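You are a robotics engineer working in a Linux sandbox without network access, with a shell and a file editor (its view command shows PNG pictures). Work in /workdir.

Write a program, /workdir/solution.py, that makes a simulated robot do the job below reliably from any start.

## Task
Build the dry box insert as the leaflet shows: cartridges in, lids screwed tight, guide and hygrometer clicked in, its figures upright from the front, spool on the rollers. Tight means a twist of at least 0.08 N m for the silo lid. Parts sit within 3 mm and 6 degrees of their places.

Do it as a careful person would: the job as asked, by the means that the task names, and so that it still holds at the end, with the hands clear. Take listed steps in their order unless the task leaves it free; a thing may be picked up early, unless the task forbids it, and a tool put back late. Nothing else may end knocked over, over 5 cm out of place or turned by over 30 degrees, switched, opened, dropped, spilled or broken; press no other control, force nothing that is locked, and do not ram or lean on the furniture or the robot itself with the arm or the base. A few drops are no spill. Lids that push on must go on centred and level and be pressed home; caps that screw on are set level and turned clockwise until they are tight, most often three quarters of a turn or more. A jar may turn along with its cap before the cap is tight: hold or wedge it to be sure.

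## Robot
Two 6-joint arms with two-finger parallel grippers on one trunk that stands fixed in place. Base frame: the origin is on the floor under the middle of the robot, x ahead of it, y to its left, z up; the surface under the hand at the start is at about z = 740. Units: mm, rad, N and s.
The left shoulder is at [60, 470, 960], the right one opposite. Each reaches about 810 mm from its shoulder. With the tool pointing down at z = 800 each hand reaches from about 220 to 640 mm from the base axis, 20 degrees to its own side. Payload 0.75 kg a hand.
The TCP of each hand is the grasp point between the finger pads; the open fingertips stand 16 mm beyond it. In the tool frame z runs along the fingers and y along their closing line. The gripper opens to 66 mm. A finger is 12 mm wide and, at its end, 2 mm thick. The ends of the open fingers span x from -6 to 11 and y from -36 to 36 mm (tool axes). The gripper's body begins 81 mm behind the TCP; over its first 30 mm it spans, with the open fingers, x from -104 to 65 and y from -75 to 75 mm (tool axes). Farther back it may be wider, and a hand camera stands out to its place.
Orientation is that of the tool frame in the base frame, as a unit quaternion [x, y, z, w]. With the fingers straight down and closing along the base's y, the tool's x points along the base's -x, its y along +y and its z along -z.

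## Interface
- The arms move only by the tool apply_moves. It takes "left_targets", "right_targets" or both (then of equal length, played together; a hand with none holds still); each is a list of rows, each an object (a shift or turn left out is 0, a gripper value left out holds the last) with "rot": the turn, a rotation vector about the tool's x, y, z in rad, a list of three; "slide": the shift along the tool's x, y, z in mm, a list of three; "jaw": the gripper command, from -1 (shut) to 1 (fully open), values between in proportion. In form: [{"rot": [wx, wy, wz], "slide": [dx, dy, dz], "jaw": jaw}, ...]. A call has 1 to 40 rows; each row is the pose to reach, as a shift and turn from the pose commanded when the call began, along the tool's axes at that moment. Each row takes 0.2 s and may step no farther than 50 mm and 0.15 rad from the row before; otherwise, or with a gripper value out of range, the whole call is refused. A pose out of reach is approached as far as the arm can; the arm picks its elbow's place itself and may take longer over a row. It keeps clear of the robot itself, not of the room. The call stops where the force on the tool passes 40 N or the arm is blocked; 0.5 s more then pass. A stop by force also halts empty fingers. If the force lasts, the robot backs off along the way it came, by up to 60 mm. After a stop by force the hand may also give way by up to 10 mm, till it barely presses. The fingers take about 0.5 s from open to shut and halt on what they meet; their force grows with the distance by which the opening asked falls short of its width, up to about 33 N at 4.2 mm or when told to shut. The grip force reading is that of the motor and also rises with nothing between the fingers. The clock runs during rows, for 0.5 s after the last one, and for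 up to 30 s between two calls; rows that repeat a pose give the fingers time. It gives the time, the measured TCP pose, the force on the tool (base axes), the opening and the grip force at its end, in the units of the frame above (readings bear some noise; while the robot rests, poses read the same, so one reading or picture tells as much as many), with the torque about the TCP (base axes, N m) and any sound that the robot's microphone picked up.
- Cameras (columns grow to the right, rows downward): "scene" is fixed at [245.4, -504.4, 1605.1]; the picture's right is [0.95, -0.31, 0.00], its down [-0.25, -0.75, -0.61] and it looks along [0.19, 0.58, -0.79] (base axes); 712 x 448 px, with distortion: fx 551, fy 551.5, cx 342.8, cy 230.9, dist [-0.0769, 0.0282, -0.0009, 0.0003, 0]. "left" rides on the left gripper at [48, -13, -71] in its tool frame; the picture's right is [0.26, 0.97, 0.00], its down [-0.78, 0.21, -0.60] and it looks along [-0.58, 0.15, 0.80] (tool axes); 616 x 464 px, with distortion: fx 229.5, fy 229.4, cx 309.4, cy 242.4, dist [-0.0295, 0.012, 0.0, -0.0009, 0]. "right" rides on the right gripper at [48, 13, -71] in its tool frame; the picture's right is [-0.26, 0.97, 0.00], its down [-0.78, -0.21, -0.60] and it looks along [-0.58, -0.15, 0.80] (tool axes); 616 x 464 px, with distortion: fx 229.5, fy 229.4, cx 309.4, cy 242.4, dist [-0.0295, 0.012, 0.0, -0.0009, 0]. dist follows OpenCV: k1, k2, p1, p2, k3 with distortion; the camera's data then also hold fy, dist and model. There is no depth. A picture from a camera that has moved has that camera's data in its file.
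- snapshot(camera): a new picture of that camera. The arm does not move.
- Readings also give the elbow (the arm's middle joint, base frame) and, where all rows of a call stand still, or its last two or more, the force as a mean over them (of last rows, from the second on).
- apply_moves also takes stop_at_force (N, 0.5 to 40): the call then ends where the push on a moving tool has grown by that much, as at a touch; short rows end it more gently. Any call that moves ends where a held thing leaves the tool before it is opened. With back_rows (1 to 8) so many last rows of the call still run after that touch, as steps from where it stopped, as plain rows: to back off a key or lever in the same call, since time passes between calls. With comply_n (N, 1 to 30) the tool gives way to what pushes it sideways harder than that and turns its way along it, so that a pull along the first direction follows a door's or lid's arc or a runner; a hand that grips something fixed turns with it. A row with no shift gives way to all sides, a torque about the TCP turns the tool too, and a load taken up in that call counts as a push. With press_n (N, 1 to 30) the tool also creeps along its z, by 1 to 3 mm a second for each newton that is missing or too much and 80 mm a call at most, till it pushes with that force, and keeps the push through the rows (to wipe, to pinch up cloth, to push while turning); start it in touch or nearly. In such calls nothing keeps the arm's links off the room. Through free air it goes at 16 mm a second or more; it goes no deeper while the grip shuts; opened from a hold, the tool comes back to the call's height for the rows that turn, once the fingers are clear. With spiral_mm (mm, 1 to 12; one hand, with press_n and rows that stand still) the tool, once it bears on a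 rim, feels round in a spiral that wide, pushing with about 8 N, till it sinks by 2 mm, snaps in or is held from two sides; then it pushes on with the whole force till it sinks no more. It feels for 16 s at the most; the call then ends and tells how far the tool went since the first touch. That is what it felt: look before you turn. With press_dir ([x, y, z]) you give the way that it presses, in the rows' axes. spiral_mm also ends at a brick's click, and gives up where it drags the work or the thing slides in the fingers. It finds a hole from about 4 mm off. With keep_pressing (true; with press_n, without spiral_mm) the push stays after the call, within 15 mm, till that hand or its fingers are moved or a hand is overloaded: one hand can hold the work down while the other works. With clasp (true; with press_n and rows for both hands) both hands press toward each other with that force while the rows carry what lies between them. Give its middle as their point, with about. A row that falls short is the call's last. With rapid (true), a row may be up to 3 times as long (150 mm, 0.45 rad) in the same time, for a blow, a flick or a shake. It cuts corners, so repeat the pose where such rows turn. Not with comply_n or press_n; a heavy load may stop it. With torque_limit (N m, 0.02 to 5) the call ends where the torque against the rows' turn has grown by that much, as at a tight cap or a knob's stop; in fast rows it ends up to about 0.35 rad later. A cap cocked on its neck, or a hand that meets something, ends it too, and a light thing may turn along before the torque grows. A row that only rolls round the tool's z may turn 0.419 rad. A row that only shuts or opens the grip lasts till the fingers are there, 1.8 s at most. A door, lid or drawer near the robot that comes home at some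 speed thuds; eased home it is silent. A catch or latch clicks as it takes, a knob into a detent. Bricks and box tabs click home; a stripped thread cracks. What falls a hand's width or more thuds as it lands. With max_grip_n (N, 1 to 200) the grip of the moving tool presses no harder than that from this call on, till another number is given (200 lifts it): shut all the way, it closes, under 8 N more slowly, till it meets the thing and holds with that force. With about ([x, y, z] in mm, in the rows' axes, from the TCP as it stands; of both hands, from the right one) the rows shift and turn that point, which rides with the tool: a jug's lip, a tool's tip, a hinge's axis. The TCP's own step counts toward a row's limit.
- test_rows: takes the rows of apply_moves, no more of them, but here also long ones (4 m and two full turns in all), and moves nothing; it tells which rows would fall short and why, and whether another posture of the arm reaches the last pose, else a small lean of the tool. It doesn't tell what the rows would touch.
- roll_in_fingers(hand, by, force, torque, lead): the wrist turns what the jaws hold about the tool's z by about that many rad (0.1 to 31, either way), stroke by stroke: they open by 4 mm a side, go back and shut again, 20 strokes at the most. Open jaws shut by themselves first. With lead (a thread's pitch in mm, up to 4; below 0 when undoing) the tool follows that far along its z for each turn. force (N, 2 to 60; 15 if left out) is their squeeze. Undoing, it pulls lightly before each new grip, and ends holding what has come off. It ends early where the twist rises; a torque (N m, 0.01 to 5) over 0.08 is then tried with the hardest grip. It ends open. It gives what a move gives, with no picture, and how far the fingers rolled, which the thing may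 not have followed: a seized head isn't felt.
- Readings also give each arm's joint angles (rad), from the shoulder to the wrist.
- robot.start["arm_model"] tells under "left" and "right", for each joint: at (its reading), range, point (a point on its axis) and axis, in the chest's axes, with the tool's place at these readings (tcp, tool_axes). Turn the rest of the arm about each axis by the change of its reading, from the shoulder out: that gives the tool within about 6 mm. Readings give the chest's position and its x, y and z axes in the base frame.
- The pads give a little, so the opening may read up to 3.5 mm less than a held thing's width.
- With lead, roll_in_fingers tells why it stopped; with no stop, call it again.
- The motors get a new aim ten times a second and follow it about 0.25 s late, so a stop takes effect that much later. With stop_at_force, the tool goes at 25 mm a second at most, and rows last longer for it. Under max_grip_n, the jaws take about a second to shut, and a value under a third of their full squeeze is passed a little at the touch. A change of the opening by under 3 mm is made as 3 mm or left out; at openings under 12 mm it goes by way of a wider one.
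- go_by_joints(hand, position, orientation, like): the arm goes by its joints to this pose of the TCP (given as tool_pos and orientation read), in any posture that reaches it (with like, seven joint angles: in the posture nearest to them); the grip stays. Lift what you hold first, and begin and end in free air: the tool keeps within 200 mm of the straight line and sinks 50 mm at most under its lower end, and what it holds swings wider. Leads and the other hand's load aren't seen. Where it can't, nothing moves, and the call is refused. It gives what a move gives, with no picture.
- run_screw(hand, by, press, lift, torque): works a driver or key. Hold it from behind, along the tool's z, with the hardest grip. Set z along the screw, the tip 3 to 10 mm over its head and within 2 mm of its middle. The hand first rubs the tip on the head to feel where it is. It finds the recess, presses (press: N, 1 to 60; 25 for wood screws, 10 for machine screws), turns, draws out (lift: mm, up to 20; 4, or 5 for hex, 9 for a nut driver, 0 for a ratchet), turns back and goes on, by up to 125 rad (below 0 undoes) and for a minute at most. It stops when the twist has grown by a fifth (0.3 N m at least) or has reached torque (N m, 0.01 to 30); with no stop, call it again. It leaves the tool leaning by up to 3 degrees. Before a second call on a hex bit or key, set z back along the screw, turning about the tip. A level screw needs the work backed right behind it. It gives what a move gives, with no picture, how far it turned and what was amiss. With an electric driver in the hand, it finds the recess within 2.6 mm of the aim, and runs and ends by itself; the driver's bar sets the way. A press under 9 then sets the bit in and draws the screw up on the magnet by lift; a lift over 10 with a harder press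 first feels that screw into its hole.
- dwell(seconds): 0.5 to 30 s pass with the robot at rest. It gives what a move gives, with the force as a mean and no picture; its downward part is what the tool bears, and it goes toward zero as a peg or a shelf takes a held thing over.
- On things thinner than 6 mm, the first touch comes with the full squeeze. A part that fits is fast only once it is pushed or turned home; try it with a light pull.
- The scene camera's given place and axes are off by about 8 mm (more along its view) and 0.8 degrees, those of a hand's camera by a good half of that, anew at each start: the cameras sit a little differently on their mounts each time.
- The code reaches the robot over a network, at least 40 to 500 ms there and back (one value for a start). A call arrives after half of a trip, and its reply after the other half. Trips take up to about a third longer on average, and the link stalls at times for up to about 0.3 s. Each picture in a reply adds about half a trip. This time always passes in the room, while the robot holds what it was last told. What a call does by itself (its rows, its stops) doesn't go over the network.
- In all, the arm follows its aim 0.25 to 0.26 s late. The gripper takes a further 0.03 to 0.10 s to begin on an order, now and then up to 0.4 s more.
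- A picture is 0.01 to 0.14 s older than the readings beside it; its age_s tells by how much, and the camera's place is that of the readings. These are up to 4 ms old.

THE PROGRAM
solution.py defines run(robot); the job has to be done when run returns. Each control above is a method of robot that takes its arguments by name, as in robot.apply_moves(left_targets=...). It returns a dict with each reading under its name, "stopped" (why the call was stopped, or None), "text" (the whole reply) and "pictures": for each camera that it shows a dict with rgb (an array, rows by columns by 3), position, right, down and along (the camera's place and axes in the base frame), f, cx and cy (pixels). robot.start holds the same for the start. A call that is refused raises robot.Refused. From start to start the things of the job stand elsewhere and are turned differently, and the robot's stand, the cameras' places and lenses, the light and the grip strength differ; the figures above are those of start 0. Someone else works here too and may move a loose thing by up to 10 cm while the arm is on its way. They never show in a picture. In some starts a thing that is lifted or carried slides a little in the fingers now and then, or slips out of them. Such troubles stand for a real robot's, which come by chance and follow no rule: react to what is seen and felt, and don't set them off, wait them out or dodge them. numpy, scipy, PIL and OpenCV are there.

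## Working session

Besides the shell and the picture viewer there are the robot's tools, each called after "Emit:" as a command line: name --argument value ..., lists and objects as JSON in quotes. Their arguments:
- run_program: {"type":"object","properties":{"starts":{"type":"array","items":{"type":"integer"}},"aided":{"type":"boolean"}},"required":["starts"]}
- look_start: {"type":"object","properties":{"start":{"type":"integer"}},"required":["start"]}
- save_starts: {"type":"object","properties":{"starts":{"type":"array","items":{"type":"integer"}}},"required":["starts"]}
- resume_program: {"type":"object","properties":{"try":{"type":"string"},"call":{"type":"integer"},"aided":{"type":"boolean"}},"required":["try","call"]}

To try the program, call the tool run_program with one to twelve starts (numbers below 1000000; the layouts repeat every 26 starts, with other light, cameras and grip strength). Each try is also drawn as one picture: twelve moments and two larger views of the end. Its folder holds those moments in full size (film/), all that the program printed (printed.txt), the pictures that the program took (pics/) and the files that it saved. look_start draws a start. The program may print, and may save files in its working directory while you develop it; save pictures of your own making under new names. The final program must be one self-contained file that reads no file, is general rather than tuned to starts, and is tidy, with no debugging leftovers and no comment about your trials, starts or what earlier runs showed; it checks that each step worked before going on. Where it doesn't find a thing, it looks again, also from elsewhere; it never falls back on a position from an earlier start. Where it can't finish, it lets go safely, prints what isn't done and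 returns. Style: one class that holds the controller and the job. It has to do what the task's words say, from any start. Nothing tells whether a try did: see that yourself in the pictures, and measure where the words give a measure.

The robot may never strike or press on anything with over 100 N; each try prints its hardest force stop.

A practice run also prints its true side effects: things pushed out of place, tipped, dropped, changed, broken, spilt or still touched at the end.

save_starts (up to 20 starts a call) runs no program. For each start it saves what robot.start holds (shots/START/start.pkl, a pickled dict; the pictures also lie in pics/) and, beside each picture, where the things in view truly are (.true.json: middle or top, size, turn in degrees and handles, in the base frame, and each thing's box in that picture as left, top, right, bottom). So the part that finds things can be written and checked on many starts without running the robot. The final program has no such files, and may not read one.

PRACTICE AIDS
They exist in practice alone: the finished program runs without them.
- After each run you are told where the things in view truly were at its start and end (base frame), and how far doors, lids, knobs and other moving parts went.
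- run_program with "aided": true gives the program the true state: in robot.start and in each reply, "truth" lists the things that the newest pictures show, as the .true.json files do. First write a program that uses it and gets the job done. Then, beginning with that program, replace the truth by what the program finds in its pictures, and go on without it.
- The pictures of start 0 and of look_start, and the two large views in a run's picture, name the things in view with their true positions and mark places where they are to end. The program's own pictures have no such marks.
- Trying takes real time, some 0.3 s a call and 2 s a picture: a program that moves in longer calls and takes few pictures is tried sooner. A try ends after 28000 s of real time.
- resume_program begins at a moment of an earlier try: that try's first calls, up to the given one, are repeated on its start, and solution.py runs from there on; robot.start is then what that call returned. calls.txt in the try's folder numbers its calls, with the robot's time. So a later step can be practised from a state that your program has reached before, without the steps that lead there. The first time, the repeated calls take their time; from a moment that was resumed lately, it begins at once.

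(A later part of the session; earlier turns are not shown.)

```bash
cd /workdir && cat src/n_find.py src/n_handle.py
```

```text
    def see(self, view, thing, shift=6.0, turn=0.1, play=None, share=0.5):
        """Fits a thing near where it is believed to be. Tells whether it was there."""
        camera, form = self.camera(view), self.forms[thing.kind]
        prior, cover = inverse(camera) @ thing.place, self.cover(view, thing)
        height, tilt = play or KINDS[thing.kind].play
        doubt = doubt_at(thing.place, shift, height, max(tilt, 0.3 * leaning(thing.kind, thing.place)), turn)
        fit = fit_shape(view, form, prior, doubt, cover, (5, 4, 3, 2, 2))
        if fit["share"] < 0.8:
            start = slide_shape(view, form, prior, int(np.clip(3 * shift * view["f"] / prior[2, 3], 6, 40)), cover)[0]
            fit = max(fit, fit_shape(view, form, start, doubt, cover, (8, 6, 4, 3, 2, 2), prior),
                      key=lambda one: one["count"])
        if fit["share"] < share or fit["count"] < 18:
            return False
        thing.place = camera @ (figures_up(view, fit["place"]) if thing.kind == "hygrometer" else fit["place"])
        return True

    def see_load(self, view):
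        """Fits the held thing in its own hand's picture. Tells whether it was there."""
        arm = self.arms[view["hand"]]
        prior = inverse(arm.mount) @ arm.held
        axes = np.kron(np.eye(2), arm.held[:3, :3])
        doubt = axes.T @ np.diag([2, 0.4, 2, 0.01, 0.04, 0.02]) ** 2 @ axes
        form = self.forms.get("held " + arm.load.kind, self.forms[arm.load.kind])
        fit = max((fit_shape(view, form, prior, doubt * scale, (), reaches)
                   for scale, reaches in ((1, (5, 4, 3, 2, 2)), (6, (20, 16, 12, 8, 6, 4, 3, 2, 2)))),
                  key=lambda one: one["count"])
        if fit["share"] < 0.5 or fit["count"] < 25:
            return False
        # Blur makes a near thing look a little larger, and so nearer, than it is.
        arm.held = arm.mount @ pose(1.007 * fit["place"][:3, 3], fit["place"][:3, :3])
        return True

    # ------------------------------------------------------------ finding

    def find_chassis(self, view):
        """Fits the chassis wherever it shows in a picture. Tells whether it does."""
        if self.see_chassis(view):
            return True
        back, fits = inverse(self.camera(view)), []
        for guess in chassis_guesses(view, self.camera(view)):
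            cover = [(self.forms[one.kind], back @ guess @ one.seat, 1.0) for one in self.having("seated")[1:]]
            start = slide_shape(view, self.forms["chassis"], back @ guess, 12, cover)[0]
            fits.append(fit_shape(view, self.forms["chassis"], start, [30, 30, 20, 0.07, 0.07, 0.1], cover,
                                  (12, 10, 8, 8, 6, 6, 4, 3, 2, 2)))
        fit = max(fits, key=lambda one: one["count"], default={"share": 0})
        if fit["share"] < 0.5 or fit["count"] < 150:
            return False
        if self.see_chassis(view, fit["place"]):
            return True
        self.put_chassis(self.camera(view) @ fit["place"], 30, 0.2)
        return self.see_chassis(view, fit["place"])

    def look_at(self, hand, point, distance, turn=0, pitch=20):
        """A picture of a point on the table, or from where the hand is if it can't get to see that point."""
        self.use(hand)
        tool = self.viewpoint(hand, np.array([*point[:2], TABLE + 20]), distance, turn, pitch)
        if tool is not None:
            self.travel(hand, tool)
        return self.look(hand)

    def seek_chassis(self, hand):
        side = 1 if hand == "left" else -1
        for point in (self.state[30:32], (470, 0), (400, 150), (400, -150), (580, 0)):
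            for turn in (20, -20):
                if self.find_chassis(self.look_at(hand, point, 390, side * turn)):
                    return
        raise RuntimeError("the chassis is not to be seen")

    def check_chassis(self, hand):
        """Looks at the chassis from where the hand is, or else from elsewhere. Tells whether the hand could stay."""
        view = self.look(hand)
        if self.arms[hand].load:
            self.see_load(view)
        if self.find_chassis(view):
            return True
        self.seek_chassis(hand)
        return False

    def spot(self, view, kind):
        """The places of the things of a kind that stand free in a picture; after a setback, also of leaning ones."""
        camera, form, spec, places = self.camera(view), self.forms[kind], KINDS[kind], []
        back = inverse(camera)
        cover = [(self.forms[one.kind], back @ one.place, 1.0) for one in self.things
                 if one.state == "seated" or one.state == "loose" and one.kind != kind]
        chances = [([NONE], max(spec.play[1], 0.02))]
        if self.setbacks and len(self.having("loose", kind)) < self.wanted(kind):
            chances.append(([0.25 * level(yaw) for yaw in ALL_ROUND[::4]], 0.1))
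        for x, y in patches(view, camera, kind):
            height, size = PAINTS[kind][2:]
            reach = int(np.clip(1.3 * size * view["f"] / np.linalg.norm(camera[:3, 3] - (x, y, TABLE)), 6, 40))
            for leans, tilt in chances:
                trials = [pivot((x, y, TABLE + height), lean) @ flat(x, y, TABLE + spec.perch, yaw) @ spec.stance
                          for lean in leans for yaw in np.arange(spec.turns) * np.pi / spec.turns]
                starts = [(*slide_shape(view, form, back @ trial, reach, cover), trial) for trial in trials]
                fits = []
                for start, _, trial in sorted(starts, key=lambda one: -one[1])[:3]:
                    prior = pose((*(camera @ start)[:2, 3], trial[2, 3]), trial[:3, :3])
                    doubt = doubt_at(prior, 15, spec.play[0] + 1, tilt, 0.3)
                    fits.append(fit_shape(view, form, start, doubt, cover, (5, 4, 3, 3, 2, 2), back @ prior))
                fit = max(fits, key=lambda one: one["count"])
                if fit["share"] > 0.62 and fit["count"] > 35 and share_shown(view, form, fit["place"], cover) > 0.6:
                    place = camera @ (figures_up(view, fit["place"]) if kind == "hygrometer" else fit["place"])
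                    places.append(place if kind == "roller" or len(leans) > 1 else standing(kind, place))
                    break
        return places

    def survey(self, view):
        """Brings the list of loose things up to date with a picture."""
        back = inverse(self.camera(view))
        for kind in reversed(KINDS):
            if not self.wanted(kind):
                continue
            form, seen = self.forms[kind], []
            for place in self.spot(view, kind):
                same = [one for one in self.things if one.kind == kind and beside(one.place, place) < 25]
                if not same:
                    same = [SimpleNamespace(kind=kind, state="loose")]
                    self.things += same
                if same[0].state == "loose":
                    same[0].place = place
                    seen.append(same[0])
            for one in self.having("loose", kind):
                if (all(one is not other for other in seen) and np.linalg.norm((back @ one.place)[:3, 3]) < 400
                        and share_shown(view, form, back @ one.place, self.cover(view, one)) > 0.9
                        and not self.see(view, one, 10)):
                    self.forget(one)
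        self.see_rest(view)

    def see_rest(self, view):
        """Fits the rest of the rollers and the guide, so that the fingers can keep clear of it."""
        for rest in self.having("idle"):
            return self.see(view, rest, play=(1.5, 0.006))
        for guide in self.having("loose", "guide"):
            for yaw in heading(guide.place[:3, 0]) + np.array([0, np.pi]):
                place = flat(*guide.place[:2, 3], TABLE, yaw) @ pose(-REST_X * EX)
                rest = SimpleNamespace(kind="rest", state="idle", place=place)
                if self.see(view, rest, 6, 0.2, (1.5, 0.006), share=0.7):
                    self.things.append(rest)
                    return True
        return False

    def see_neighbours(self, view, thing):
        self.see_rest(view)
        for other in self.having("loose"):
            if other is not thing and beside(other.place, thing.place) < 100:
                self.see(view, other, 4)

    def wanted(self, kind):
        return sum(step[0] == kind for step in self.steps)

    def search(self, hand, counts, first=()):
        """Looks round, first at the points given, until so many loose things of each kind are known."""
        lookouts = [(hand, point, 0) for point in first]
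        for one in (hand, HANDS[hand == "left"]):
            side = 1 if one == "left" else -1
            lookouts += [(one, (x, y * side), turn) for turn in (0, -40 * side) for x, y in LOOKOUTS]
        for number, (one, point, turn) in enumerate(lookouts):
            if number >= len(first) and all(len(self.having("loose", kind)) >= count for kind, count in counts.items()):
                return
            self.survey(self.look_at(one, point, 330, turn))

    # ------------------------------------------------------------ keeping clear

    def room(self, points, skip=()):
        """How far the nearest of these points is from the table, the robot's stand and the things."""
        gaps = [points[:, 2].min() - TABLE + 6, np.maximum(points[:, 0] - 190, points[:, 2] - 845).min()]
        return min(gaps + [distance_to(self.forms[one.kind], carry(inverse(one.place), points)).min()
                           for one in self.things if one.state != "held" and all(one is not other for other in skip)])

    def hand_and_load(self, hand):
        """Points on the outside of the gripper and of what it holds, in the tool's axes."""
        arm = self.arms[hand]
        points = hand_points(max(arm.opening, 33 * (arm.jaw + 1)))
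        if arm.load:
            return np.vstack([points, carry(arm.held, self.forms[arm.load.kind]["edges"][::4, :3])])
        return points

    def effort(self, hand, tool, reach_limit=REACH):
        """A cost for the arm's posture at a pose; infinite where it can't take it."""
        arm = self.arms[hand]
        reach = np.linalg.norm(wrist_reach(arm, tool))
        if reach > reach_limit:
            return np.inf
        joints = self.joints(hand, tool)
        if (np.minimum(joints - arm.limits[0], arm.limits[1] - joints) < JOINT_MARGINS).any() or abs(joints[4]) < 0.25:
            return np.inf
        return (max(reach - 560, 0) ** 2 / 200 + 0.5 * joints[5] ** 2 + 30 * max(0.55 - abs(joints[4]), 0)
                + joints[3] ** 2 + (joints[3] - arm.joints[3]) ** 2)

    def viewpoint(self, hand, point, distance, turn=0, pitch=20):
        """An easy tool pose from which the hand's camera sees a point from that far. It looks about
        turn degrees to the left of the way from its shoulder, with the fingers tipped by about pitch."""
        arm, options = self.arms[hand], []
        outward = heading(point - arm.points[1])
        for left in range(-120, 121, 15):
            for tipped in range(0, 41, 10):
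                for ahead in (0.2, 0.35, 0.5):
                    axes = pointing(outward + np.radians(left), np.radians(tipped))
                    tool = pose(point - axes @ (arm.mount[:3, 3] + distance * unit((-ahead, 0, 1))), axes)
                    cost = 0.1 * abs(left - turn) + 0.2 * abs(tipped - pitch) + 20 * ahead
                    options.append((cost + self.effort(hand, tool), tool))
        for cost, tool in sorted(options, key=lambda one: one[0]):
            if cost < np.inf and tool[0, 3] > 230 and self.room(carry(tool, hand_points(66))) > 20:
                return tool
        return None

    def travel(self, hand, target):
        """Takes the hand and its load to a pose, rising as far as the things on the way ask."""
        arm = self.arms[hand]
        if arm.lost:
            self.swing(hand, self.tool(hand))
        if arm.joints[4] * self.joints(hand, target)[4] < 0:
            self.move(hand, pose((*self.tool(hand)[:2, 3], max(self.tool(hand)[2, 3], 980)), self.tool(hand)[:3, :3]))
            self.swing(hand, pose((*target[:2, 3], max(target[2, 3], 1000)), target[:3, :3]))
        start, points = self.tool(hand), self.hand_and_load(hand)
        enough = min(14, *(self.room(carry(end, points)) - 2 for end in (start, target)))
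        for rise in (None, 0, 15, 30, 50, 75, 100, 140):
            top = max(start[2, 3], target[2, 3]) + (rise or 0)
            corners = [] if rise is None else [(*end[:2, 3], top) for end in (start, target)]
            if self.room(np.vstack([carry(tool, points) for tool in self.route(hand, target, corners, 0.5)])) > enough:
                break
        return self.move(hand, target, corners, 0.7 if arm.load else 1.0)
```

```bash
cd /workdir && cat src/p_pick.py src/r_job.py src/o_stand.py
```

```text
    # ------------------------------------------------------------ taking and setting down

    def choose_landing(self, hand, thing, held, goals):
        """The cost and the pose of the easiest tool pose that brings a held thing to one of these goals."""
        spec = KINDS[thing.kind]
        options, points = [(np.inf, None)], hand_points(spec.width + 10)
        for tool in [tool for goal in goals for tool in landings(thing.kind, held, goal)]:
            cost = self.effort(hand, tool) + 0.03 * (self.chassis() - tool)[:3, 3] @ tool[:3, 0]
            if cost < min(one[0] for one in options):
                room = self.room(carry(tool, points) + spec.unfast * EZ, [thing])
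                options.append((cost + 0.3 * max(6 - room, 0) ** 2 if room > -2 else np.inf, tool))
        return min(options, key=lambda one: one[0])

    def open_grasps(self, hand, thing):
        """The grasps on a thing that the hand can get to, each with a cost, the cheapest first."""
        options, points = [], hand_points(KINDS[thing.kind].wide)
        for tool, cost in grasps(thing.kind, thing.place):
            cost += self.effort(hand, tool)
            if cost < np.inf and self.effort(hand, tool @ pose((0, 0, -60)), REACH + 15) < np.inf:
                swept = np.vstack([carry(tool, points - back * EZ) for back in (0, 15, 40)])
                room = self.room(swept, [thing])
                if room > 0:
                    options.append((cost + 0.15 * max(12 - room, 0) ** 2, tool))
        return sorted(options, key=lambda one: one[0])

    def choose_grasp(self, hand, thing, goal=None):
        """The cost and the pose of the easiest grasp on a thing; with a goal, of one in which it can be taken there."""
        best = np.inf, None
        for cost, tool in self.open_grasps(hand, thing):
            if cost - 5 >= best[0] or goal is not None and thing.kind == "lid" and tool[2, 2] > -0.999:
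                continue
            if goal is not None:
                cost += self.choose_landing(hand, thing, inverse(tool) @ thing.place, [goal])[0]
            if cost < best[0]:
                best = cost, tool
        return best

    def over(self, hand, kind, held, goal):
        """The tool pose nearest to the present one at which a part, held like this, is at its goal."""
        return align(kind, self.tool(hand) @ held, goal) @ inverse(held)

    def pick(self, hand, thing, grasp):
        """Looks again on the way to a grasp, grips and lifts. Tells whether the thing came along."""
        spec, held = KINDS[thing.kind], inverse(grasp) @ thing.place
        points = hand_points(spec.wide)
        enough = min(self.room(carry(grasp, points), [thing]) - 1.5, 4)
        self.use(hand)
        self.travel(hand, grasp @ pose((0, 0, -85)))
        self.grip(hand, spec.wide)
        for back in (40, 0):
            view = self.look(hand)
            if not self.see(view, thing):
                return self.lose(hand, thing)
            self.see_neighbours(view, thing)
            planned, grasp = grasp, self.over(hand, thing.kind, held, thing.place)
            if apart(planned, grasp) > 20 or self.room(carry(grasp, points), [thing]) < enough:
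                return False
            self.move(hand, grasp @ pose((0, 0, -back)), speed=0.6)
        self.see(self.look(hand), thing, 2.0, 0.03)
        if not self.grab(hand, thing):
            return False
        lifted = pose(30 * EZ) @ self.tool(hand)
        self.move(hand, lifted, speed=0.6, free=spec.weight < 1)
        if self.tool(hand)[2, 3] < lifted[2, 3] - 15:
            self.heave(hand)
        return True

    def grab(self, hand, thing):
        """Shuts the fingers on a thing, or backs off if they don't meet it. Tells whether they hold it."""
        arm, spec = self.arms[hand], KINDS[thing.kind]
        if abs(self.grip(hand, 0) - spec.width) > 5:
            self.grip(hand, spec.wide)
            self.move(hand, self.tool(hand) @ pose((0, 0, -85)))
            return False
        arm.load, arm.weight, thing.state = thing, spec.weight, "held"
        arm.held = squared(thing.kind, inverse(self.tool(hand)) @ thing.place)
        return True

    def heave(self, hand):
        """For a load farther out than the shoulder can raise it: the wrist tips it out of its holder,
        and the arm swings it aside and draws it in over the table."""
        arm, start = self.arms[hand], self.tool(hand)
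        shoulder, reach = arm.points[1], wrist_reach(arm, start)
        inward = -unit(reach * (1, 1, 0))
        tipped = pivot(shoulder + reach, 0.16 * unit(np.cross(start[:3, 2], EZ))) @ start
        drawn_in = carry(pose(80 * inward) @ start, self.hand_and_load(hand))
        aside = max((pivot(shoulder, EZ * angle) for angle in (-0.19, 0.19)),
                    key=lambda turn: min(self.room(carry(turn, drawn_in)), 5) - 0.01 * (turn @ start)[0, 3])
        for target in (tipped, aside @ tipped):
            self.move(hand, target, speed=0.4, free=False)
        for way in range(20, 160, 20):
            self.move(hand, aside @ pose(way * inward) @ tipped, speed=0.2, free=False)
            self.note(self.robot.dwell(seconds=2))
            if way > 50 and self.tool(hand)[2, 3] > tipped[2, 3] - 12:
                return
        raise RuntimeError(f"the {arm.load.kind} doesn't rise")

    def lose(self, hand, thing):
        """A thing isn't where it was believed to be: looks for it, first round there."""
        self.forget(thing)
        self.search(hand, {thing.kind: self.wanted(thing.kind)}, [thing.place[:3, 3]])
        return False

    def take(self, kind, seat):
        """Gets a part of this kind into its hand, held so that it can go to its seat.
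        One that can't be gripped so where it stands is first brought nearer."""
        hand = KINDS[kind].hand
        for _ in range(8):
            self.search(hand, {kind: 1})
            for taker, goal in ((hand, self.chassis() @ seat), (hand, None), (HANDS[hand == "left"], None)):
                options = [(*self.choose_grasp(taker, one, goal), one) for one in self.having("loose", kind)]
                _, grasp, thing = min(options, key=lambda one: one[0], default=(np.inf, None, None))
                if grasp is not None:
                    break
            else:
                self.things = [one for one in self.things if one.kind != kind or one.state != "loose"]
                raise RuntimeError(f"no {kind} is to be had")
            if self.pick(taker, thing, grasp):
                if goal is not None:
                    return
                self.set_down(taker)
        raise RuntimeError(f"the {kind} doesn't come into the fingers")

    def let_go(self, hand):
        arm = self.arms[hand]
        thing = arm.load
        thing.place, thing.state = self.tool(hand) @ arm.held, "loose"
        arm.load, arm.weight = None, 0.0
        opening, away = (66, -self.tool(hand)[:3, 2]) if thing.kind == "spool" else (KINDS[thing.kind].width + 14, EZ)
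        self.grip(hand, opening)
        self.move(hand, pose(70 * away) @ self.tool(hand), speed=0.7)
        return thing

    def free_spots(self, hand, thing):
        """Spots on the table, the best first, that this hand reaches and where a thing can be taken from above."""
        spots = np.mgrid[260:640:15.0, -600:600:15.0, TABLE:TABLE + 1].reshape(3, -1).T
        gaps = np.min([np.hypot(*(spots[:, :2] - (x, y)).T) - radius for x, y, radius in self.discs(thing)]
                      + [plate_gaps(*carry(inverse(self.chassis()), spots)[:, :2].T)], 0) - KINDS[thing.kind].radius
        cost = np.linalg.norm(spots - thing.place[:3, 3], axis=1) + 10 * np.maximum(55 - gaps, 0)
        for one, reach in ((KINDS[thing.kind].hand, 565), (hand, 690)):
            cost += 30 * np.maximum(np.hypot(*(spots - self.arms[one].points[1])[:, :2].T) - reach, 0)
        return spots[np.argsort(cost)[:60]]

    def set_down(self, hand):
        arm = self.arms[hand]
        kind = arm.load.kind
        yaws = ALL_ROUND if KINDS[kind].turns > 1 else (0,)
        for spot in self.free_spots(hand, arm.load):
            goals = [flat(*spot, yaw) @ KINDS[kind].stance for yaw in yaws]
            tool = self.choose_landing(hand, arm.load, arm.held, goals)[1]
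            if tool is not None:
                goal = flat(*spot, 0) @ pose((0, 0, KINDS[kind].stance[2, 3]), (tool @ arm.held)[:3, :3])
                self.travel(hand, pose(25 * EZ) @ tool)
                self.see_load(self.look(hand))
                self.move(hand, self.over(hand, kind, arm.held, pose(-EZ) @ goal), speed=0.5, push=5.0)
                thing = self.let_go(hand)
                thing.place = pose(-KINDS[kind].perch * EZ) @ standing(kind, thing.place)
                return
        raise RuntimeError(f"there is no room to set the {kind} down")

    # ------------------------------------------------------------ the job

    def get_ready(self):
        """Learns the errors of both arms and their cameras from the chassis, and finds the parts."""
        for hand, side in zip(HANDS, (1, -1)):
            self.use(hand)
            self.park(hand)
            self.grip(hand, 66)
            for turn in (0, 30, -30):
                if self.find_mount(hand):
                    break
                self.look_at(hand, (400, 480 * side), 330, turn, 0)
            self.seek_chassis(hand)
            for view in ((310, 0, 0), (300, -45, 20), (300, 45, 20), (320, 0, 40)):
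                self.find_chassis(self.look_at(hand, self.state[30:32], *view))
            self.search(hand, {kind: self.wanted(kind) for kind, spec in KINDS.items() if spec.hand == hand},
                        [(x, y * side) for x, y in LOOKOUTS[:2]])
        self.holders = [(*one.place[:2, 3], 48) for one in self.having("loose") if KINDS[one.kind].perch]
        self.stand_chassis()

    def recover(self, keep=False):
        """Gets the hands clear and empty after a setback; with keep, the step's part stays in the fingers."""
        for hand, arm in self.arms.items():
            thing = arm.load
            if thing and arm.opening < KINDS[thing.kind].width - 8:
                thing.place, arm.load, arm.weight, self.part = self.tool(hand) @ arm.held, None, 0.0, None
                self.forget(thing)
            if not arm.load:
                self.grip(hand, max(arm.opening + 14, 40))
            self.move(hand, pose(max(900 - self.tool(hand)[2, 3], 0) * EZ) @ self.tool(hand), speed=0.6)
            if thing and not arm.load:
                self.lose(hand, thing)
            elif thing and not (keep and thing is self.part):
                self.part = None
                self.set_down(hand)

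    def build(self, kind, seat):
        """One step of the leaflet. A step that is begun again goes on from where its part has got to."""
        spec = KINDS[kind]
        hand, arm = spec.hand, self.arms[spec.hand]
        if self.part is None:
            if self.spare(kind, seat, self.chassis()) < 0 or apart(self.stood, self.chassis()) > 35:
                self.stand_chassis()
            self.take(kind, seat)
            self.part, self.joined = arm.load, False
        if arm.load:
            (self.lay_spool if kind == "spool" else self.insert)(hand, seat)
        if not self.sits("right" if kind == "spool" else hand, self.part, seat, spec.unfast):
            if not self.joined:
                self.take_back(hand, seat)
            raise RuntimeError(f"the {kind} isn't in its seat")
        if kind == "lid" or kind in ("hygrometer", "guide") and not self.joined:
            if self.spare(kind, seat, self.chassis()) < -5:
                self.stand_chassis()
            self.use(hand)
            (self.screw if kind == "lid" else self.tamp)(hand, self.part)
            if not self.sits(hand, self.part, seat, 0):
                raise RuntimeError(f"the {kind} isn't home")
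        self.part = None

    def work(self):
        while self.steps and self.setbacks < 6:
            try:
                if self.setbacks:
                    self.recover(keep=self.setbacks % 2 == 1)
                if self.stood is None:
                    self.get_ready()
                self.build(*self.steps[0])
                self.steps, self.setbacks = self.steps[1:], 0
            except (RuntimeError, ValueError, self.robot.Refused) as trouble:
                print(f"Setback: {trouble}.")
                self.setbacks += 1
        try:
            if self.setbacks:
                self.recover()
            for hand in HANDS:
                self.park(hand)
        except (RuntimeError, ValueError, self.robot.Refused) as trouble:
            print(f"The hands are not clear: {trouble}.")
        print("Not done: " + ", ".join(kind for kind, _ in self.steps) + "." if self.steps else "The insert is built.")


def run(robot):
    Builder(robot).work()

    def park(self, hand):
        side = 1 if hand == "left" else -1
        place = pose((300, 520 * side, 980), pointing(0.3 * side))
        if np.linalg.norm(self.tool(hand)[:3, 3] - place[:3, 3]) > 50:
            self.travel(hand, place)

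    def use(self, hand):
        """Gets the other hand out of the way."""
        self.park(HANDS[hand == "left"])

    # ------------------------------------------------------------ standing the chassis within reach

    def discs(self, skip=None):
        """What stands on the table beside the chassis, each as x, y and radius."""
        loose = [one for one in self.having("loose") if one is not skip]
        return self.holders + [(*one.place[:2, 3], KINDS[one.kind].radius) for one in loose]

    def seat_tools(self, kind, seat):
        """Tool poses in the chassis' axes from which a step can be done, each with a cost."""
        for spool in self.having("loose", "spool") if kind == "spool" else ():
            options = self.open_grasps("left", spool)
            if options:
                return [(tool, cost - options[0][0]) for cost, grasp in options
                        for tool in landings(kind, inverse(grasp) @ spool.place, seat)]
        return grasps(kind, seat)[:None if KINDS[kind].hand == "left" else 1]

    def spare(self, kind, seat, places):
        """How much reach is left for a step, with the chassis at each of these places."""
        arm = self.arms[KINDS[kind].hand]
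        return np.max([spare_reach(arm, places @ tool) - 3 * cost for tool, cost in self.seat_tools(kind, seat)], 0)

    def plan_way(self):
        """The way to a stand at which the next step can be done, and as many after it as may be."""
        discs = self.discs()

        def toll(stands):
            places = stand_poses(stands)
            spare = np.max([spare_reach(arm, places @ pose((x, 0, 30), DOWN))
                            for arm in self.arms.values() for x in (-SILO_X, SILO_X)], 0)
            return 1 + np.maximum(25 - chassis_gaps(stands, discs), 0) ** 2 / 30 + np.maximum(-spare, 0) / 20

        def price(stands):
            places = stand_poses(stands)
            spare = np.array([self.spare(kind, seat, places) for kind, seat in self.steps])
            doable = np.cumprod(spare > 2, 0)
            return (1e5 * (1 - doable[0]) + 1500 * (1 - doable[-1]) + 300 * (1 - doable).sum(0)
                    + (doable * np.maximum(22 - spare, 0) ** 2).sum(0) / 3
                    + 5 * np.maximum(22 - chassis_gaps(stands, discs), 0) ** 2)

        return cheapest_way(self.state[30:], toll, price)

    def choose_handle(self, way):
        """The hand and the grip (on a bare silo, the socket or a roller's pocket) that get farthest along a way."""
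        seated = self.having("seated")
        taken = [(one.kind, one.seat[0, 3]) for one in seated]
        grips = [(*grasp, 37) for x in (-SILO_X, SILO_X) if ("lid", x) not in taken
                 for grasp in grasps_from_above((x, 0, 36), ALL_ROUND)]
        if ("guide", SOCKET_X) not in taken:
            grips += [(tool, cost + 3, 27) for tool, cost in grasps_from_above((SOCKET_X, 0, 15), (0, np.pi))]
        grips += [(tool, cost + 6, 32) for x in (-POCKET_X, POCKET_X) for y in (-36, 36)
                  for tool, cost in grasps_from_above((x, y, 22), (np.pi / 2, -np.pi / 2))]
        places, options = stand_poses(way), []
        for hand, arm in self.arms.items():
            for grip, cost, width in grips:
                count = np.argmin(np.r_[spare_reach(arm, places @ grip) > 0, False])
                options.append((cost + 0.02 * grip[:2, 3] @ -grip[:2, 0], count, hand, grip, width))
        best, choice = -np.inf, None
        for cost, count, hand, grip, width in sorted(options, key=lambda one: one[0] - 10 * one[1]):
            if count < 2 or 10 * count - cost < best:
                break
            points, tools, efforts = hand_points(width + 20), places @ grip, []
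            if self.room(carry(tools[0], points), [self.body]) < 2:
                continue
            for before, tool in zip([tools[0], *tools], tools[:count]):
                effort = self.effort(hand, tool)
                if (effort == np.inf or np.abs(self.joints(hand, tool) - self.joints(hand, before)).max() > 1
                        or self.room(carry(tool, points), seated) < 6):
                    break
                efforts.append(effort)
            if len(efforts) > 1 and 10 * len(efforts) - cost - max(efforts) > best:
                best, choice = 10 * len(efforts) - cost - max(efforts), (hand, grip, width, places[:len(efforts)])
        return choice

    def drag(self, hand, grip, width, places):
        """Slides the chassis over the table through these places."""
        self.use(hand)
        self.travel(hand, self.chassis() @ grip @ pose((0, 0, -90)))
        self.grip(hand, width + 20)
        for back in (35, 0):
            believed = self.chassis()
            if not self.check_chassis(hand) or np.linalg.norm(((self.chassis() - believed) @ grip)[:3, 3]) > 20:
                return
            self.move(hand, self.chassis() @ grip @ pose((0, 0, -back)), speed=0.6)
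        if abs(self.grip(hand, 0) - width) < 5:
            hold = inverse(self.chassis()) @ self.tool(hand)
            halves = [a @ nudge(gap(a, b) * share) for a, b in zip(places, places[1:]) for share in (0.5, 1)]
            self.follow(hand, [pose(EZ) @ place @ grip for place in halves], free=False)
            self.put_chassis(self.tool(hand) @ inverse(hold), 4, 0.04)
        self.grip(hand, width + 20)
        self.move(hand, self.tool(hand) @ pose((0, 0, -90)))
        self.check_chassis(hand)

    def stand_chassis(self):
        for _ in range(6):
            way = self.plan_way()
            choice = self.choose_handle(way) if len(way) > 1 else None
            if choice is None:
                break
            self.drag(*choice)
        self.stood = self.chassis()
```

```bash
cd /workdir && cat src/m_control.py src/g_kinds.py; cat x/trace.py x/drop.py
```

```text
# ---------------------------------------------------------------- the controller and the job

class Builder:
    def __init__(self, robot):
        self.robot, start = robot, robot.start
        # Where the chassis was last stood, the present step's part, and whether that has taken hold of the chassis.
        self.stood, self.part, self.joined = None, None, False
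        chest = pose(start["chest position"], np.array(start["chest axes"]).T)
        self.arms = {hand: make_arm(start["arm_model"][hand], chest) for hand in HANDS}
        self.note(start)
        for number, (hand, arm) in enumerate(self.arms.items()):
            arm.aim, arm.lag, arm.way, arm.strain = arm.joints.copy(), LAG.copy(), np.zeros(6), np.zeros(6)
            arm.lost, arm.load, arm.held, arm.weight, arm.jaw = True, None, None, 0.0, 1.0
            arm.slot = slice(15 * number, 15 * number + 15)
            arm.mount = inverse(forward(arm, arm.joints)[0]) @ make_view(start["pictures"][hand])["given"]
            arm.looked = arm.joints.copy()
        # One Kalman filter holds the errors of both arms and the chassis' x, y and yaw.
        self.state = np.zeros(33)
        self.spread = np.diag(np.r_[ARM_DOUBT, ARM_DOUBT, 1, 1, 1] ** 2)
        self.forms = {kind: make() for kind, make in SHAPES.items()}
        self.body = SimpleNamespace(kind="chassis", place=np.eye(4), state="seated", seat=np.eye(4))
        self.things, self.holders = [self.body], []
        self.steps, self.setbacks = [(kind, seat) for kind, spec in KINDS.items() for seat in spec.seats], 0

    # ------------------------------------------------------------ moving

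    def note(self, reply):
        self.reply = reply
        self.joined = self.joined or "snap" in (reply.get("heard") or "")
        for hand, arm in self.arms.items():
            joints = np.array(reply[hand + "_joint angles"])[JOINTS]
            tool, rates = forward(arm, joints)
            miss = reply[hand + "_tool_pos"] - tool[:3, 3]
            arm.joints = joints + rates[:3].T @ np.linalg.solve(rates[:3] @ rates[:3].T + 1e4 * np.eye(3), miss)
            arm.opening = reply[hand + "_opening"]

    def tool(self, hand):
        arm = self.arms[hand]
        return true_tool(arm, arm.joints, self.state[arm.slot])

    def joints(self, hand, tool):
        arm = self.arms[hand]
        return joints_for(arm, tool, self.state[arm.slot])

    def send(self, hand, aims, **options):
        """Gives the joints these aims, one a row. Tells why the robot stopped, if it did."""
        arm = self.arms[hand]
        poses = [forward(arm, arm.aim)[0]]
        for aim in aims:
            step = gap(poses[-1], forward(arm, aim)[0])
            count = int(max(np.linalg.norm(step[:3]) / 48, np.linalg.norm(step[3:]) / 0.14)) + 1
            poses += [poses[-1] @ nudge(step * k / count) for k in range(1, count + 1)]
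        for first in range(0, len(poses) - 1, 40):
            steps = [gap(poses[first], one) for one in poses[first + 1:first + 41]]
            rows = [{"slide": step[:3].tolist(), "rot": step[3:].tolist(), "jaw": arm.jaw} for step in steps]
            self.note(self.robot.apply_moves(**{hand + "_targets": rows}, **options))
            if self.reply["stopped"]:
                break
        arm.aim = aims[-1]
        if self.reply["stopped"] or "press_n" in options or "out of reach" in self.reply["text"]:
            self.lose_aim(hand)
        if arm.load and arm.jaw == -1 and arm.opening < KINDS[arm.load.kind].width - 8:
            raise RuntimeError(f"the {arm.load.kind} has slipped out of the fingers")
        return self.reply["stopped"]

    def lose_aim(self, hand):
        """The robot has shifted the commanded pose by itself: the next free move will tell where to."""
        arm = self.arms[hand]
        arm.aim, arm.strain, arm.lost = arm.joints.copy(), np.zeros(6), True

    @staticmethod
    def lag(arm, tool):
        return (arm.lag.mean(0) + arm.way * (arm.lag[0] - arm.lag[1]) / 2) * lag_scale(arm, tool)

    def follow(self, hand, tools, push=0.0, free=True, **options):
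        """Leads the tool through these poses, aiming ahead of each joint by its friction and its load.
        A downward push (N) is built up on the way."""
        arm = self.arms[hand]
        path = [self.joints(hand, tool) for tool in tools]
        before, at, aim, aims = arm.joints, arm.joints, arm.aim - arm.strain, []
        strain = forward(arm, path[-1])[1][2] * (arm.weight - push) / 1000 / STIFFNESS
        for tool, joints, share in zip(tools, path, np.linspace(0, 1, len(path) + 1)[1:]):
            going = np.abs(joints - at) > 0.0007
            arm.way = np.where(going, np.sign(joints - at), arm.way)
            at = np.where(going, joints, at)
            aim = np.where(going, joints - self.lag(arm, tool), aim)
            aims.append(aim + share * strain + (1 - share) * arm.strain)
        arm.strain = strain
        stopped = self.send(hand, aims + aims[-1:], **options)
        if free and not push and not stopped:
            surprise = (arm.joints - arm.aim + strain - self.lag(arm, tools[-1])) * (np.abs(at - before) > 0.004)
            if arm.lost:
                arm.aim = arm.aim + surprise
            else:
                arm.lag += np.clip(surprise, -0.01, 0.01) * np.where(arm.way == np.array([[1], [-1]]), 0.15, 0.05)
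        return stopped

    def route(self, hand, target, corners=(), speed=1.0):
        """Tool poses along straight lines through the corners to a pose, easing in and out. The tool
        turns about the vertical in the sense that its roll joint allows."""
        arm = self.arms[hand]
        start = self.tool(hand)
        change = self.joints(hand, target) - arm.joints
        spin = sum(forward(arm, arm.joints + share * change)[1][5] @ change for share in (0.1, 0.3, 0.5, 0.7, 0.9)) / 5
        turn = target[:3, :3] @ start[:3, :3].T
        yaw = spin + wrap(np.arctan2(turn[1, 0] - turn[0, 1], turn[0, 0] + turn[1, 1]) - spin)
        tilt = rot_vector(rot(-EZ * yaw) @ turn)
        points = np.array([start[:3, 3], *corners, target[:3, 3]])
        marks = np.r_[0, np.cumsum(np.linalg.norm(np.diff(points, axis=0), axis=1) + 1e-6)]
        span = max(marks[-1] / 40, np.hypot(yaw, np.linalg.norm(tilt)) / 0.13) / speed
        shares = np.sin(np.linspace(0, np.pi / 2, int(span + 1.5 * np.sqrt(span)) + 2)[1:]) ** 2
        return [pose([np.interp(share * marks[-1], marks, points[:, k]) for k in range(3)],
                     rot(EZ * yaw * share) @ rot(tilt * share) @ start[:3, :3]) for share in shares]

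    def move(self, hand, target, corners=(), speed=1.0, **options):
        return self.follow(hand, self.route(hand, target, corners, speed), **options)

    def swing(self, hand, target):
        """Goes to a pose by the joints, as is needed where the wrist has to bend the other way."""
        arm = self.arms[hand]
        arm.way = np.zeros(6)
        goal = self.joints(hand, target) - self.lag(arm, target)
        legs = np.linspace(arm.joints, goal, int(2 * np.abs(goal - arm.joints).max()) + 2)[1:-1]
        for joints in [*legs[np.abs(legs[:, 4]) > 0.25], goal]:
            tool = forward(arm, joints)[0]
            self.note(self.robot.go_by_joints(
                hand=hand, position=tool[:3, 3].tolist(), like=np.insert(joints, 2, 0).tolist(),
                orientation=Rotation.from_matrix(tool[:3, :3]).as_quat().tolist()))
            arm.aim, arm.strain, arm.lost = joints, np.zeros(6), False

    def grip(self, hand, opening, **options):
        arm = self.arms[hand]
        arm.jaw = float(np.clip(opening / 33 - 1, -1, 1))
        self.send(hand, [arm.aim], **options)
        return arm.opening

    # ------------------------------------------------------------ seeing

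    def look(self, hand):
        arm = self.arms[hand]
        view = make_view(self.robot.snapshot(camera=hand)["pictures"][hand])
        view.update(hand=hand, joints=arm.joints, cover=[(fingers_shape(arm.opening)[1], inverse(arm.mount), 1.5)])
        # The step at the tool stands for flex that changes as the arm moves.
        keep = np.ones(33)
        keep[arm.slot][9:] = np.exp(-np.linalg.norm(arm.joints - arm.looked) / 1.5)
        fresh = np.zeros(33)
        fresh[arm.slot] = ARM_DOUBT ** 2
        self.state *= keep
        self.spread = self.spread * np.outer(keep, keep) + np.diag(fresh * (1 - keep ** 2))
        arm.looked = arm.joints
        return view

    def camera(self, view, state=None):
        arm = self.arms[view["hand"]]
        return true_tool(arm, view["joints"], (self.state if state is None else state)[arm.slot]) @ arm.mount

    def chassis(self, state=None):
        x, y, yaw = (self.state if state is None else state)[30:]
        return flat(x, y, TABLE, yaw)

    def put_chassis(self, place, shift, turn):
        self.state[30:] = *place[:2, 3], heading(place[:3, 0])
        self.spread[30:] = self.spread[:, 30:] = 0
        self.spread[30:, 30:] = np.diag([shift, shift, turn]) ** 2
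        self.place_seated()

    def place_seated(self):
        for thing in self.having("seated"):
            thing.place = self.chassis() @ thing.seat

    def having(self, state, kind=None):
        return [one for one in self.things if one.state == state and kind in (None, one.kind)]

    def forget(self, thing):
        self.things = [one for one in self.things if one is not thing]

    def find_mount(self, hand):
        """Finds where the camera sits on the hand from the open fingers in its picture."""
        arm = self.arms[hand]
        view = dict(self.look(hand), cover=[])
        form, given = fingers_shape(arm.opening)[0], inverse(arm.mount)
        fits = []
        for shift in [(0, 0, 0), *(5 * np.eye(3)), *(-5 * np.eye(3))]:
            start = slide_shape(view, form, given @ pose(shift), 30)[0]
            fits.append(fit_shape(view, form, start, [4, 4, 4, 0.008, 0.008, 0.008],
                                  reaches=(16, 12, 8, 6, 4, 3, 2, 2), prior=given))
        best = max(fits, key=lambda fit: fit["count"])
        if best["share"] > 0.7:
            arm.mount = inverse(best["place"])
        return best["share"] > 0.7

    def cover(self, view, but=None):
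        """The things that may hide something in a picture."""
        arm, back = self.arms[view["hand"]], inverse(self.camera(view))
        places = [(one, inverse(arm.mount) @ arm.held if one is arm.load else back @ one.place)
                  for one in self.things if one is not but and (one.state != "held" or one is arm.load)]
        return [(self.forms[one.kind], place, 1.0) for one, place in places]

    def see_chassis(self, view, start=None):
        """Fits the chassis near where it is believed to be and learns from it. Tells whether it was there."""
        def shown(state):
            return inverse(self.camera(view, state)) @ self.chassis(state)

        form, prior, cover = self.forms["chassis"], shown(self.state), self.cover(view, self.body)
        steps = np.diag(np.sqrt(np.diag(self.spread))) / 100
        rates = np.array([gap(prior, shown(self.state + step)) / step.sum() for step in steps]).T
        doubt = rates @ self.spread @ rates.T + np.diag([0.15, 0.15, 0.2, 0.0015, 0.0015, 0.0007]) ** 2
        fit = fit_shape(view, form, prior if start is None else start, doubt, cover, (4, 3, 2, 2), prior)
        if fit["share"] < 0.7:
            start = slide_shape(view, form, prior, 30, cover)[0]
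            other = fit_shape(view, form, start, doubt, cover, (12, 8, 8, 6, 4, 3, 2, 2), prior)
            fit = max(fit, other, key=lambda one: one["count"])
        step = gap(prior, fit["place"])
        if fit["share"] < 0.42 or fit["count"] < 50 or step @ np.linalg.solve(doubt, step) > 80:
            return False
        gain = self.spread @ rates.T @ np.linalg.inv(doubt)
        self.state = self.state + gain @ step
        self.state = self.state + gain @ gap(shown(self.state), fit["place"])
        left = np.linalg.inv(np.linalg.inv(doubt) + fit["info"] / 2)
        self.spread = self.spread - gain @ (doubt - left) @ gain.T
        self.place_seated()
        return True


# ---------------------------------------------------------------- what goes where
# For each kind of part, in the leaflet's order: the hand that fits it, its seats in the chassis, the heights
# above a seat at which it first meets the chassis and at which it rests until it is made fast, its width in
# the grip, how far the fingers open for it, its radius on the table, its weight (N), how it stands on the
# table, how much higher in its holder, how many turns of it are worth trying in a picture, and how far its
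# height and tilt may differ.

AXLE = np.array([[0.0, 1, 0], [0, 0, 1], [1, 0, 0]])
KINDS = {
    "roller": SimpleNamespace(hand="left", seats=[pose((x, 0, 22), AXLE) for x in (POCKET_X, -POCKET_X)],
                              mouth=16, unfast=0, width=22.3, wide=36, radius=38, weight=0.3,
                              stance=pose((0, 0, 15), AXLE), perch=4.5, turns=12, play=(2.0, 0.05)),
    "cartridge": SimpleNamespace(hand="right", seats=[pose((x, 0, 5)) for x in (-SILO_X, SILO_X)],
                                 mouth=40, unfast=3, width=28.7, wide=52, radius=15, weight=0.3,
                                 stance=pose(), perch=0, turns=1, play=(1.5, 0.006)),
    "lid": SimpleNamespace(hand="right", seats=[pose((x, 0, 36)) for x in (-SILO_X, SILO_X)],
                           mouth=22, unfast=4.5, width=46.5, wide=66, radius=24, weight=0.2,
                           stance=pose(), perch=0, turns=1, play=(1.5, 0.006)),
    "hygrometer": SimpleNamespace(hand="right", seats=[pose((0, RING_Y, 5))],
                                  mouth=8, unfast=1, width=40, wide=62, radius=21, weight=0.2,
                                  stance=pose(), perch=0, turns=6, play=(1.5, 0.006)),
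    "guide": SimpleNamespace(hand="left", seats=[pose((SOCKET_X, 0, 5))],
                             mouth=12, unfast=3, width=19.5, wide=40, radius=12, weight=0.2,
                             stance=pose(), perch=4, turns=9, play=(1.5, 0.01)),
    "spool": SimpleNamespace(hand="left", seats=[pose((0, 0, 92), AXLE)],
                             mouth=8, unfast=0, width=42, wide=66, radius=72, weight=2.8,
                             stance=pose((0, 0, 70), AXLE), perch=5, turns=12, play=(2.0, 0.01)),
}
TIGHT, STROKE, HUB = 0.08, 5.2, 46.0
ALL_ROUND = np.radians(np.arange(0, 360, 15))
GRIP_HEIGHTS = {"cartridge": 46.0, "lid": 18.0, "hygrometer": 18.0, "guide": 58.0}


def standing(kind, place):
    """The pose of a part that stands on the table or in its holder, with the x, y and yaw of this place."""
    yaw = heading(place[:3, 2]) - np.pi / 2 if kind in ("roller", "spool") else heading(place[:3, 0])
    return flat(*place[:2, 3], TABLE + KINDS[kind].perch, yaw) @ KINDS[kind].stance


def leaning(kind, place):
    """The sine of the angle by which a part's axis is off the vertical, or off the level if it is one that lies."""
    return abs(place[2, 2]) if kind in ("roller", "spool") else np.hypot(*place[:2, 2])


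def doubt_at(place, shift, height, tilt, turn):
    """The covariance of a step of a part, in its own axes, from deviations in the base's axes."""
    axes = np.kron(np.eye(2), place[:3, :3])
    return axes.T @ np.diag([shift, shift, height, tilt, tilt, turn]) ** 2 @ axes


def align(kind, place, goal):
    """Of the poses in which a part is as good as at its goal, the one that is turned the least from place."""
    axis = goal[:3, 2]
    if kind == "hygrometer":
        return goal
    if kind == "guide":
        return goal if place[:3, 0] @ goal[:3, 0] > 0 else goal @ flat(0, 0, 0, np.pi)
    if kind in ("roller", "spool") and place[:3, 2] @ axis < 0:
        axis = -axis
    return pose(goal[:3, 3], between(place[:3, 2], axis) @ place[:3, :3])


def grasps_from_above(point, yaws, pitches=(0, 10, 20, 30, 40), leans=(0,), pad=PAD):
    return [(pose(point, pointing(yaw, pitch, lean)) @ pose(-pad), 12 * pitch + 3 * (pitch > 0) + 10 * abs(lean))
            for yaw in yaws for pitch in np.radians(pitches) for lean in np.radians(leans)]


def grasps(kind, place):
    """Tool poses that grip a part at this place, each with a cost."""
    centre, both_ways = place[:3, 3], np.array([0, np.pi])
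    if kind == "spool":
        return [(pose(centre + HUB * EZ - 4 * level(yaw), pointing(yaw + skew, np.pi / 2) @ rot(EZ * roll))
                 @ pose((-PAD[0], 0, 0)), 60 * abs(skew)) for yaw in heading(place[:3, 2]) + both_ways
                for skew in np.radians([0, -8, 8, -16, 16]) for roll in (-np.pi / 2, np.pi / 2)]
    if kind == "roller":
        return [(tool, cost + 0.2 * abs(shift)) for shift in (0, -11, 11) for tool, cost in grasps_from_above(
            carry(place, shift * EZ), heading(place[:3, 2]) + both_ways, (0, 15), (0, -10, 10, -20, 20))]
    point = carry(place, EZ * GRIP_HEIGHTS[kind])
    if kind == "guide":
        return grasps_from_above(point, heading(place[:3, 0]) + both_ways, (0, -10, 10, 20, 30))
    return grasps_from_above(point, ALL_ROUND, (0, 10, 20, 30, 40, 45, 50), pad=LID_PAD if kind == "lid" else PAD)


def squared(kind, held):
    """How a part lies in the tool's axes once the fingers have shut on it and set it straight between them."""
    (x, y, z), axis = held[:3, 3], held[:3, 2]
    return pose((x, np.sign(y) * HUB * (kind == "spool"), z), between(axis, unit(axis * (1, 0, 1))) @ held[:3, :3])


def landings(kind, held, goal):
    """Tool poses that bring a part, held like this, to its goal."""
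    places = [tool @ held for tool, _ in grasps(kind, goal)]
    aligned = [align(kind, place, goal) for place in places]
    misfits = [apart(a, b) for a, b in zip(places, aligned)]
    return [place @ inverse(held) for place, misfit in zip(aligned, misfits) if misfit < min(misfits) + 4]
# dev harness: traces the real Builder; truth is only written to the trace, never used for control
import pickle, time, traceback
np.set_printoptions(precision=1,suppress=True,linewidth=220)
DEG=np.array([1,1,1,57.3,57.3,57.3]); R=np.radians; OUT=[]; FITS=[]; VIEWS=[]; MOVES=[]; DEPTH=[0]; TRUTH={}; QUIET=[0]
NAMES={'insert chassis':'chassis','spool roller':'roller','desiccant cartridge':'cartridge','sample spool':'spool','silo lid':'lid','hygrometer':'hygrometer','filament guide':'guide'}
def true_things(truth):
    out=[]
    for t in truth:
        k=NAMES.get(t['name']); c=np.array(t['centre']); Y=rot(EZ*R(t['yaw']))
        if k=='chassis': P=pose(np.r_[c[:2],740]+Y@[18.5,27,0],Y)
        elif k=='roller': P=pose(c,Y@rot(EY*np.pi/2))
        elif k=='spool': P=pose(c,Y@rot(EX*np.pi/2))
        elif k: P=pose((*c[:2],t['foot_top_z'][0]),Y)
        else: continue
        out.append((k,P,t))
    return out
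def log(*a): OUT.append(' '*DEPTH[0]+' '.join(str(x) for x in a))
def short(x):
    if isinstance(x,np.ndarray): return str(np.round(x[:3,3])) if x.shape==(4,4) else str(x) if x.size<7 else '..'
    if isinstance(x,SimpleNamespace): return '%s@%s'%(x.kind,short(x.place)) if hasattr(x,'kind') else 'arm'
    if isinstance(x,dict): return 'v%d'%x['no'] if 'no' in x else str(x)
    if isinstance(x,(list,tuple)): return '('+' '.join(short(y) for y in x[:4])+')'
    if isinstance(x,float): return '%.2f'%x
    return str(x)
_fit=fit_shape
def fit_shape(*a,**k):
    f=_fit(*a,**k); FITS.append(f); return f
class Tap:
    def __init__(s,robot): s.r=robot; s.start=robot.start; s.Refused=robot.Refused; s.calls=0
    def __getattr__(s,name):
        def call(**k):
            rep=getattr(s.r,name)(**k); s.calls+=1
            if name=='snapshot': TRUTH['now']=true_things(rep.get('truth',[]))
            else:
                said=' | '.join(l for l in rep['text'].splitlines() if not l.startswith(('stops so far','left_','right_','chest','clock','left joints','right joints')))
                if said.strip(): log('SAID',said[:170])
            return rep
        return call
def rel(kind):
    tr=TRUTH.get('now',[]); C=[P for k,P,t in tr if k=='chassis']; out=''
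    for k,P,t in tr:
        if k==kind and C and np.linalg.norm((P-C[0])[:2,3])<175: Q=inverse(C[0])@P; out+=' TRUE%s y%.0f t%d'%(Q[:3,3],np.degrees(heading(Q[:3,0 if k not in('roller','spool') else 2])),t['tilt'])
    return out
class Dev(Builder):
    def look(s,hand):
        v=super().look(hand); v['no']=len(VIEWS); a=s.arms[hand]
        VIEWS.append(dict(jpg=cv2.imencode('.jpg',np.clip(v['image']+.5,0,255).astype(np.uint8),[1,97,cv2.IMWRITE_JPEG_SAMPLING_FACTOR,cv2.IMWRITE_JPEG_SAMPLING_FACTOR_444])[1],cam=s.camera(v),mount=a.mount,opening=a.opening,chassis=s.chassis(),things=[(t.kind,t.place,t.state) for t in s.things],held=a.load and (a.load.kind,a.held),truth=[t for k,P,t in TRUTH['now']],**{k:v[k] for k in v if k not in('image','cover')})); return v
    def follow(s,hand,tools,*a,**o):
        st=super().follow(hand,tools,*a,**o); e=(s.tool(hand)-tools[-1])[:3,3]; A=s.arms[hand]
        MOVES.append(dict(hand=hand,call=s.robot.calls,err=e,joints=A.joints,aim=A.aim,kw=o,force=s.reply[hand+'_ft_force'],tool=s.tool(hand)))
        if np.linalg.norm(e)>7: log('FAR',hand,e,'at',short(tools[-1]))
        return st
    def see_rest(s,*a):
        QUIET[0]+=1; r=super().see_rest(*a); QUIET[0]-=1; return r
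    def see_neighbours(s,*a):
        QUIET[0]+=1; super().see_neighbours(*a); QUIET[0]-=1
def trace(name,extra=None,head=False):
    f=getattr(Dev,name)
    def g(s,*a,**k):
        n=len(FITS); args=' '.join(short(x) for x in a); before=s.chassis()
        if head: log('%s %s  #%d t%.0f'%(name.upper(),args,s.robot.calls,s.reply['clock'])); DEPTH[0]+=1
        try: r=f(s,*a,**k)
        finally: DEPTH[0]-=head
        if (not head or extra or r is not None) and not (name=='see' and QUIET[0]):
            best=max(FITS[n:],key=lambda f:f['count'],default=None)
            log(name,'' if head else args,'->',short(r),'%.2f/%d'%(best['share'],best['count']) if best and not head else '',extra(s,a,r,before) if extra else '')
        return r
    setattr(Dev,name,g)
F_=lambda s,h:'F%s'%np.round(s.reply.get(h+'_mean force',s.reply[h+'_ft_force']))
def seen(s,a,r,b):
    t=a[1]; T=[(np.linalg.norm((P-t.place)[:3,3]),u) for k,P,u in TRUTH['now'] if k==t.kind]; d,u=min(T,key=lambda o:o[0],default=(0,None))
    return (short(inverse(s.chassis())@t.place) if np.linalg.norm((t.place-s.chassis())[:2,3])<160 else '')+('' if r or not u else ' TRUTH %s tilt %d'%(u['centre'],u['tilt']))
trace('see_chassis',lambda s,a,r,b:(gap(b,s.chassis())*DEG)[[0,1,5]]); trace('see',seen); trace('find_mount')
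trace('see_load',lambda s,a,r,b:'%s tilt %.1f'%(s.arms[a[0]['hand']].held[:3,3],np.degrees(np.arcsin(np.clip(s.arms[a[0]['hand']].held[0,2],-1,1)))))
trace('survey',lambda s,a,r,b:' '.join(short(t) for t in s.having('loose')))
trace('lower',lambda s,a,r,b:'%s %s'%((s.tool(a[0])@s.arms[a[0]].held-s.chassis()@a[1])[:3,3],F_(s,a[0])))
trace('press',lambda s,a,r,b:'%s %s'%(short(inverse(s.chassis())@s.tool(a[0])@(s.arms[a[0]].held if s.arms[a[0]].load else np.eye(4))),F_(s,a[0])))
trace('twist'); trace('click',lambda s,a,r,b:'%s %s'%(s.joined,F_(s,a[0])))
trace('tighten',lambda s,a,r,b:'roll %.2f %s'%(s.arms[a[0]].joints[5],F_(s,a[0])),True)
trace('pick',lambda s,a,r,b:'open %.1f pitch %.0f'%(s.arms[a[0]].opening,np.degrees(np.arccos(np.clip(-a[2][2,2],-1,1)))),True)
trace('sits',lambda s,a,r,b:rel(a[1].kind),True); trace('drag',lambda s,a,r,b:s.state[30:]*[1,1,57.3],True)
for n in('build','get_ready','recover','set_down','screw','tamp','hover','lose','seek_chassis','stand_chassis','lay_spool','heave','take_back'): trace(n,None,True)
_print=print
def print(*a): log('PRINT',*a); _print(*a)
def finish(b):
    if 'truth' in b.robot.start:
        seenk={}
        for c in('scene','left','right'):
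            b.robot.snapshot(camera=c)
            for k,P,t in TRUTH['now']: seenk[k,tuple(t['centre'])]=(k,P,t)
        TRUTH['now']=list(seenk.values())
        for k in KINDS: log('END',k,rel(k))
    open('trace.txt','w').write('\n'.join(OUT)+'\n'); pickle.dump(dict(views=VIEWS,moves=MOVES,state=b.state,arms=b.arms),open('log.pkl','wb'))
def run(robot):
    b=Dev(Tap(robot))
    try: b.work()
    except Exception: log(traceback.format_exc()); _print(traceback.format_exc()[-600:])
    finally: finish(b)
# fault injection: lets a carried part fall once, to exercise the recovery code
_follow=Dev.follow; DROPPED=set()
def follow(s,hand,tools,*a,**o):
    A=s.arms[hand]; mode=int(abs(s.robot.start['left_tool_pos'][0])*10)%2
    if A.load and A.load.kind not in DROPPED and A.load.kind in ('roller','lid','hygrometer')+(('cartridge','guide','spool') if mode==0 else ()):
        far=np.linalg.norm((tools[-1]-s.tool(hand))[:2,3])>60
        if mode==0 or far:
            cut=len(tools)*2//5 if mode==0 else len(tools)//2
            _follow(s,hand,tools[:cut+1],free=False); DROPPED.add(A.load.kind); log('PRINT Slip injected',mode,A.load.kind,short(s.tool(hand)@A.held))
            j=(KINDS[A.load.kind].width+5)/33-1
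            s.robot.apply_moves(**{hand+'_targets':[{'jaw':j}]*2}); s.note(s.robot.apply_moves(**{hand+'_targets':[{'jaw':-1}]*2}))
            tools=tools[cut:cut+1]
    return _follow(s,hand,tools,*a,**o)
Dev.follow=follow
```

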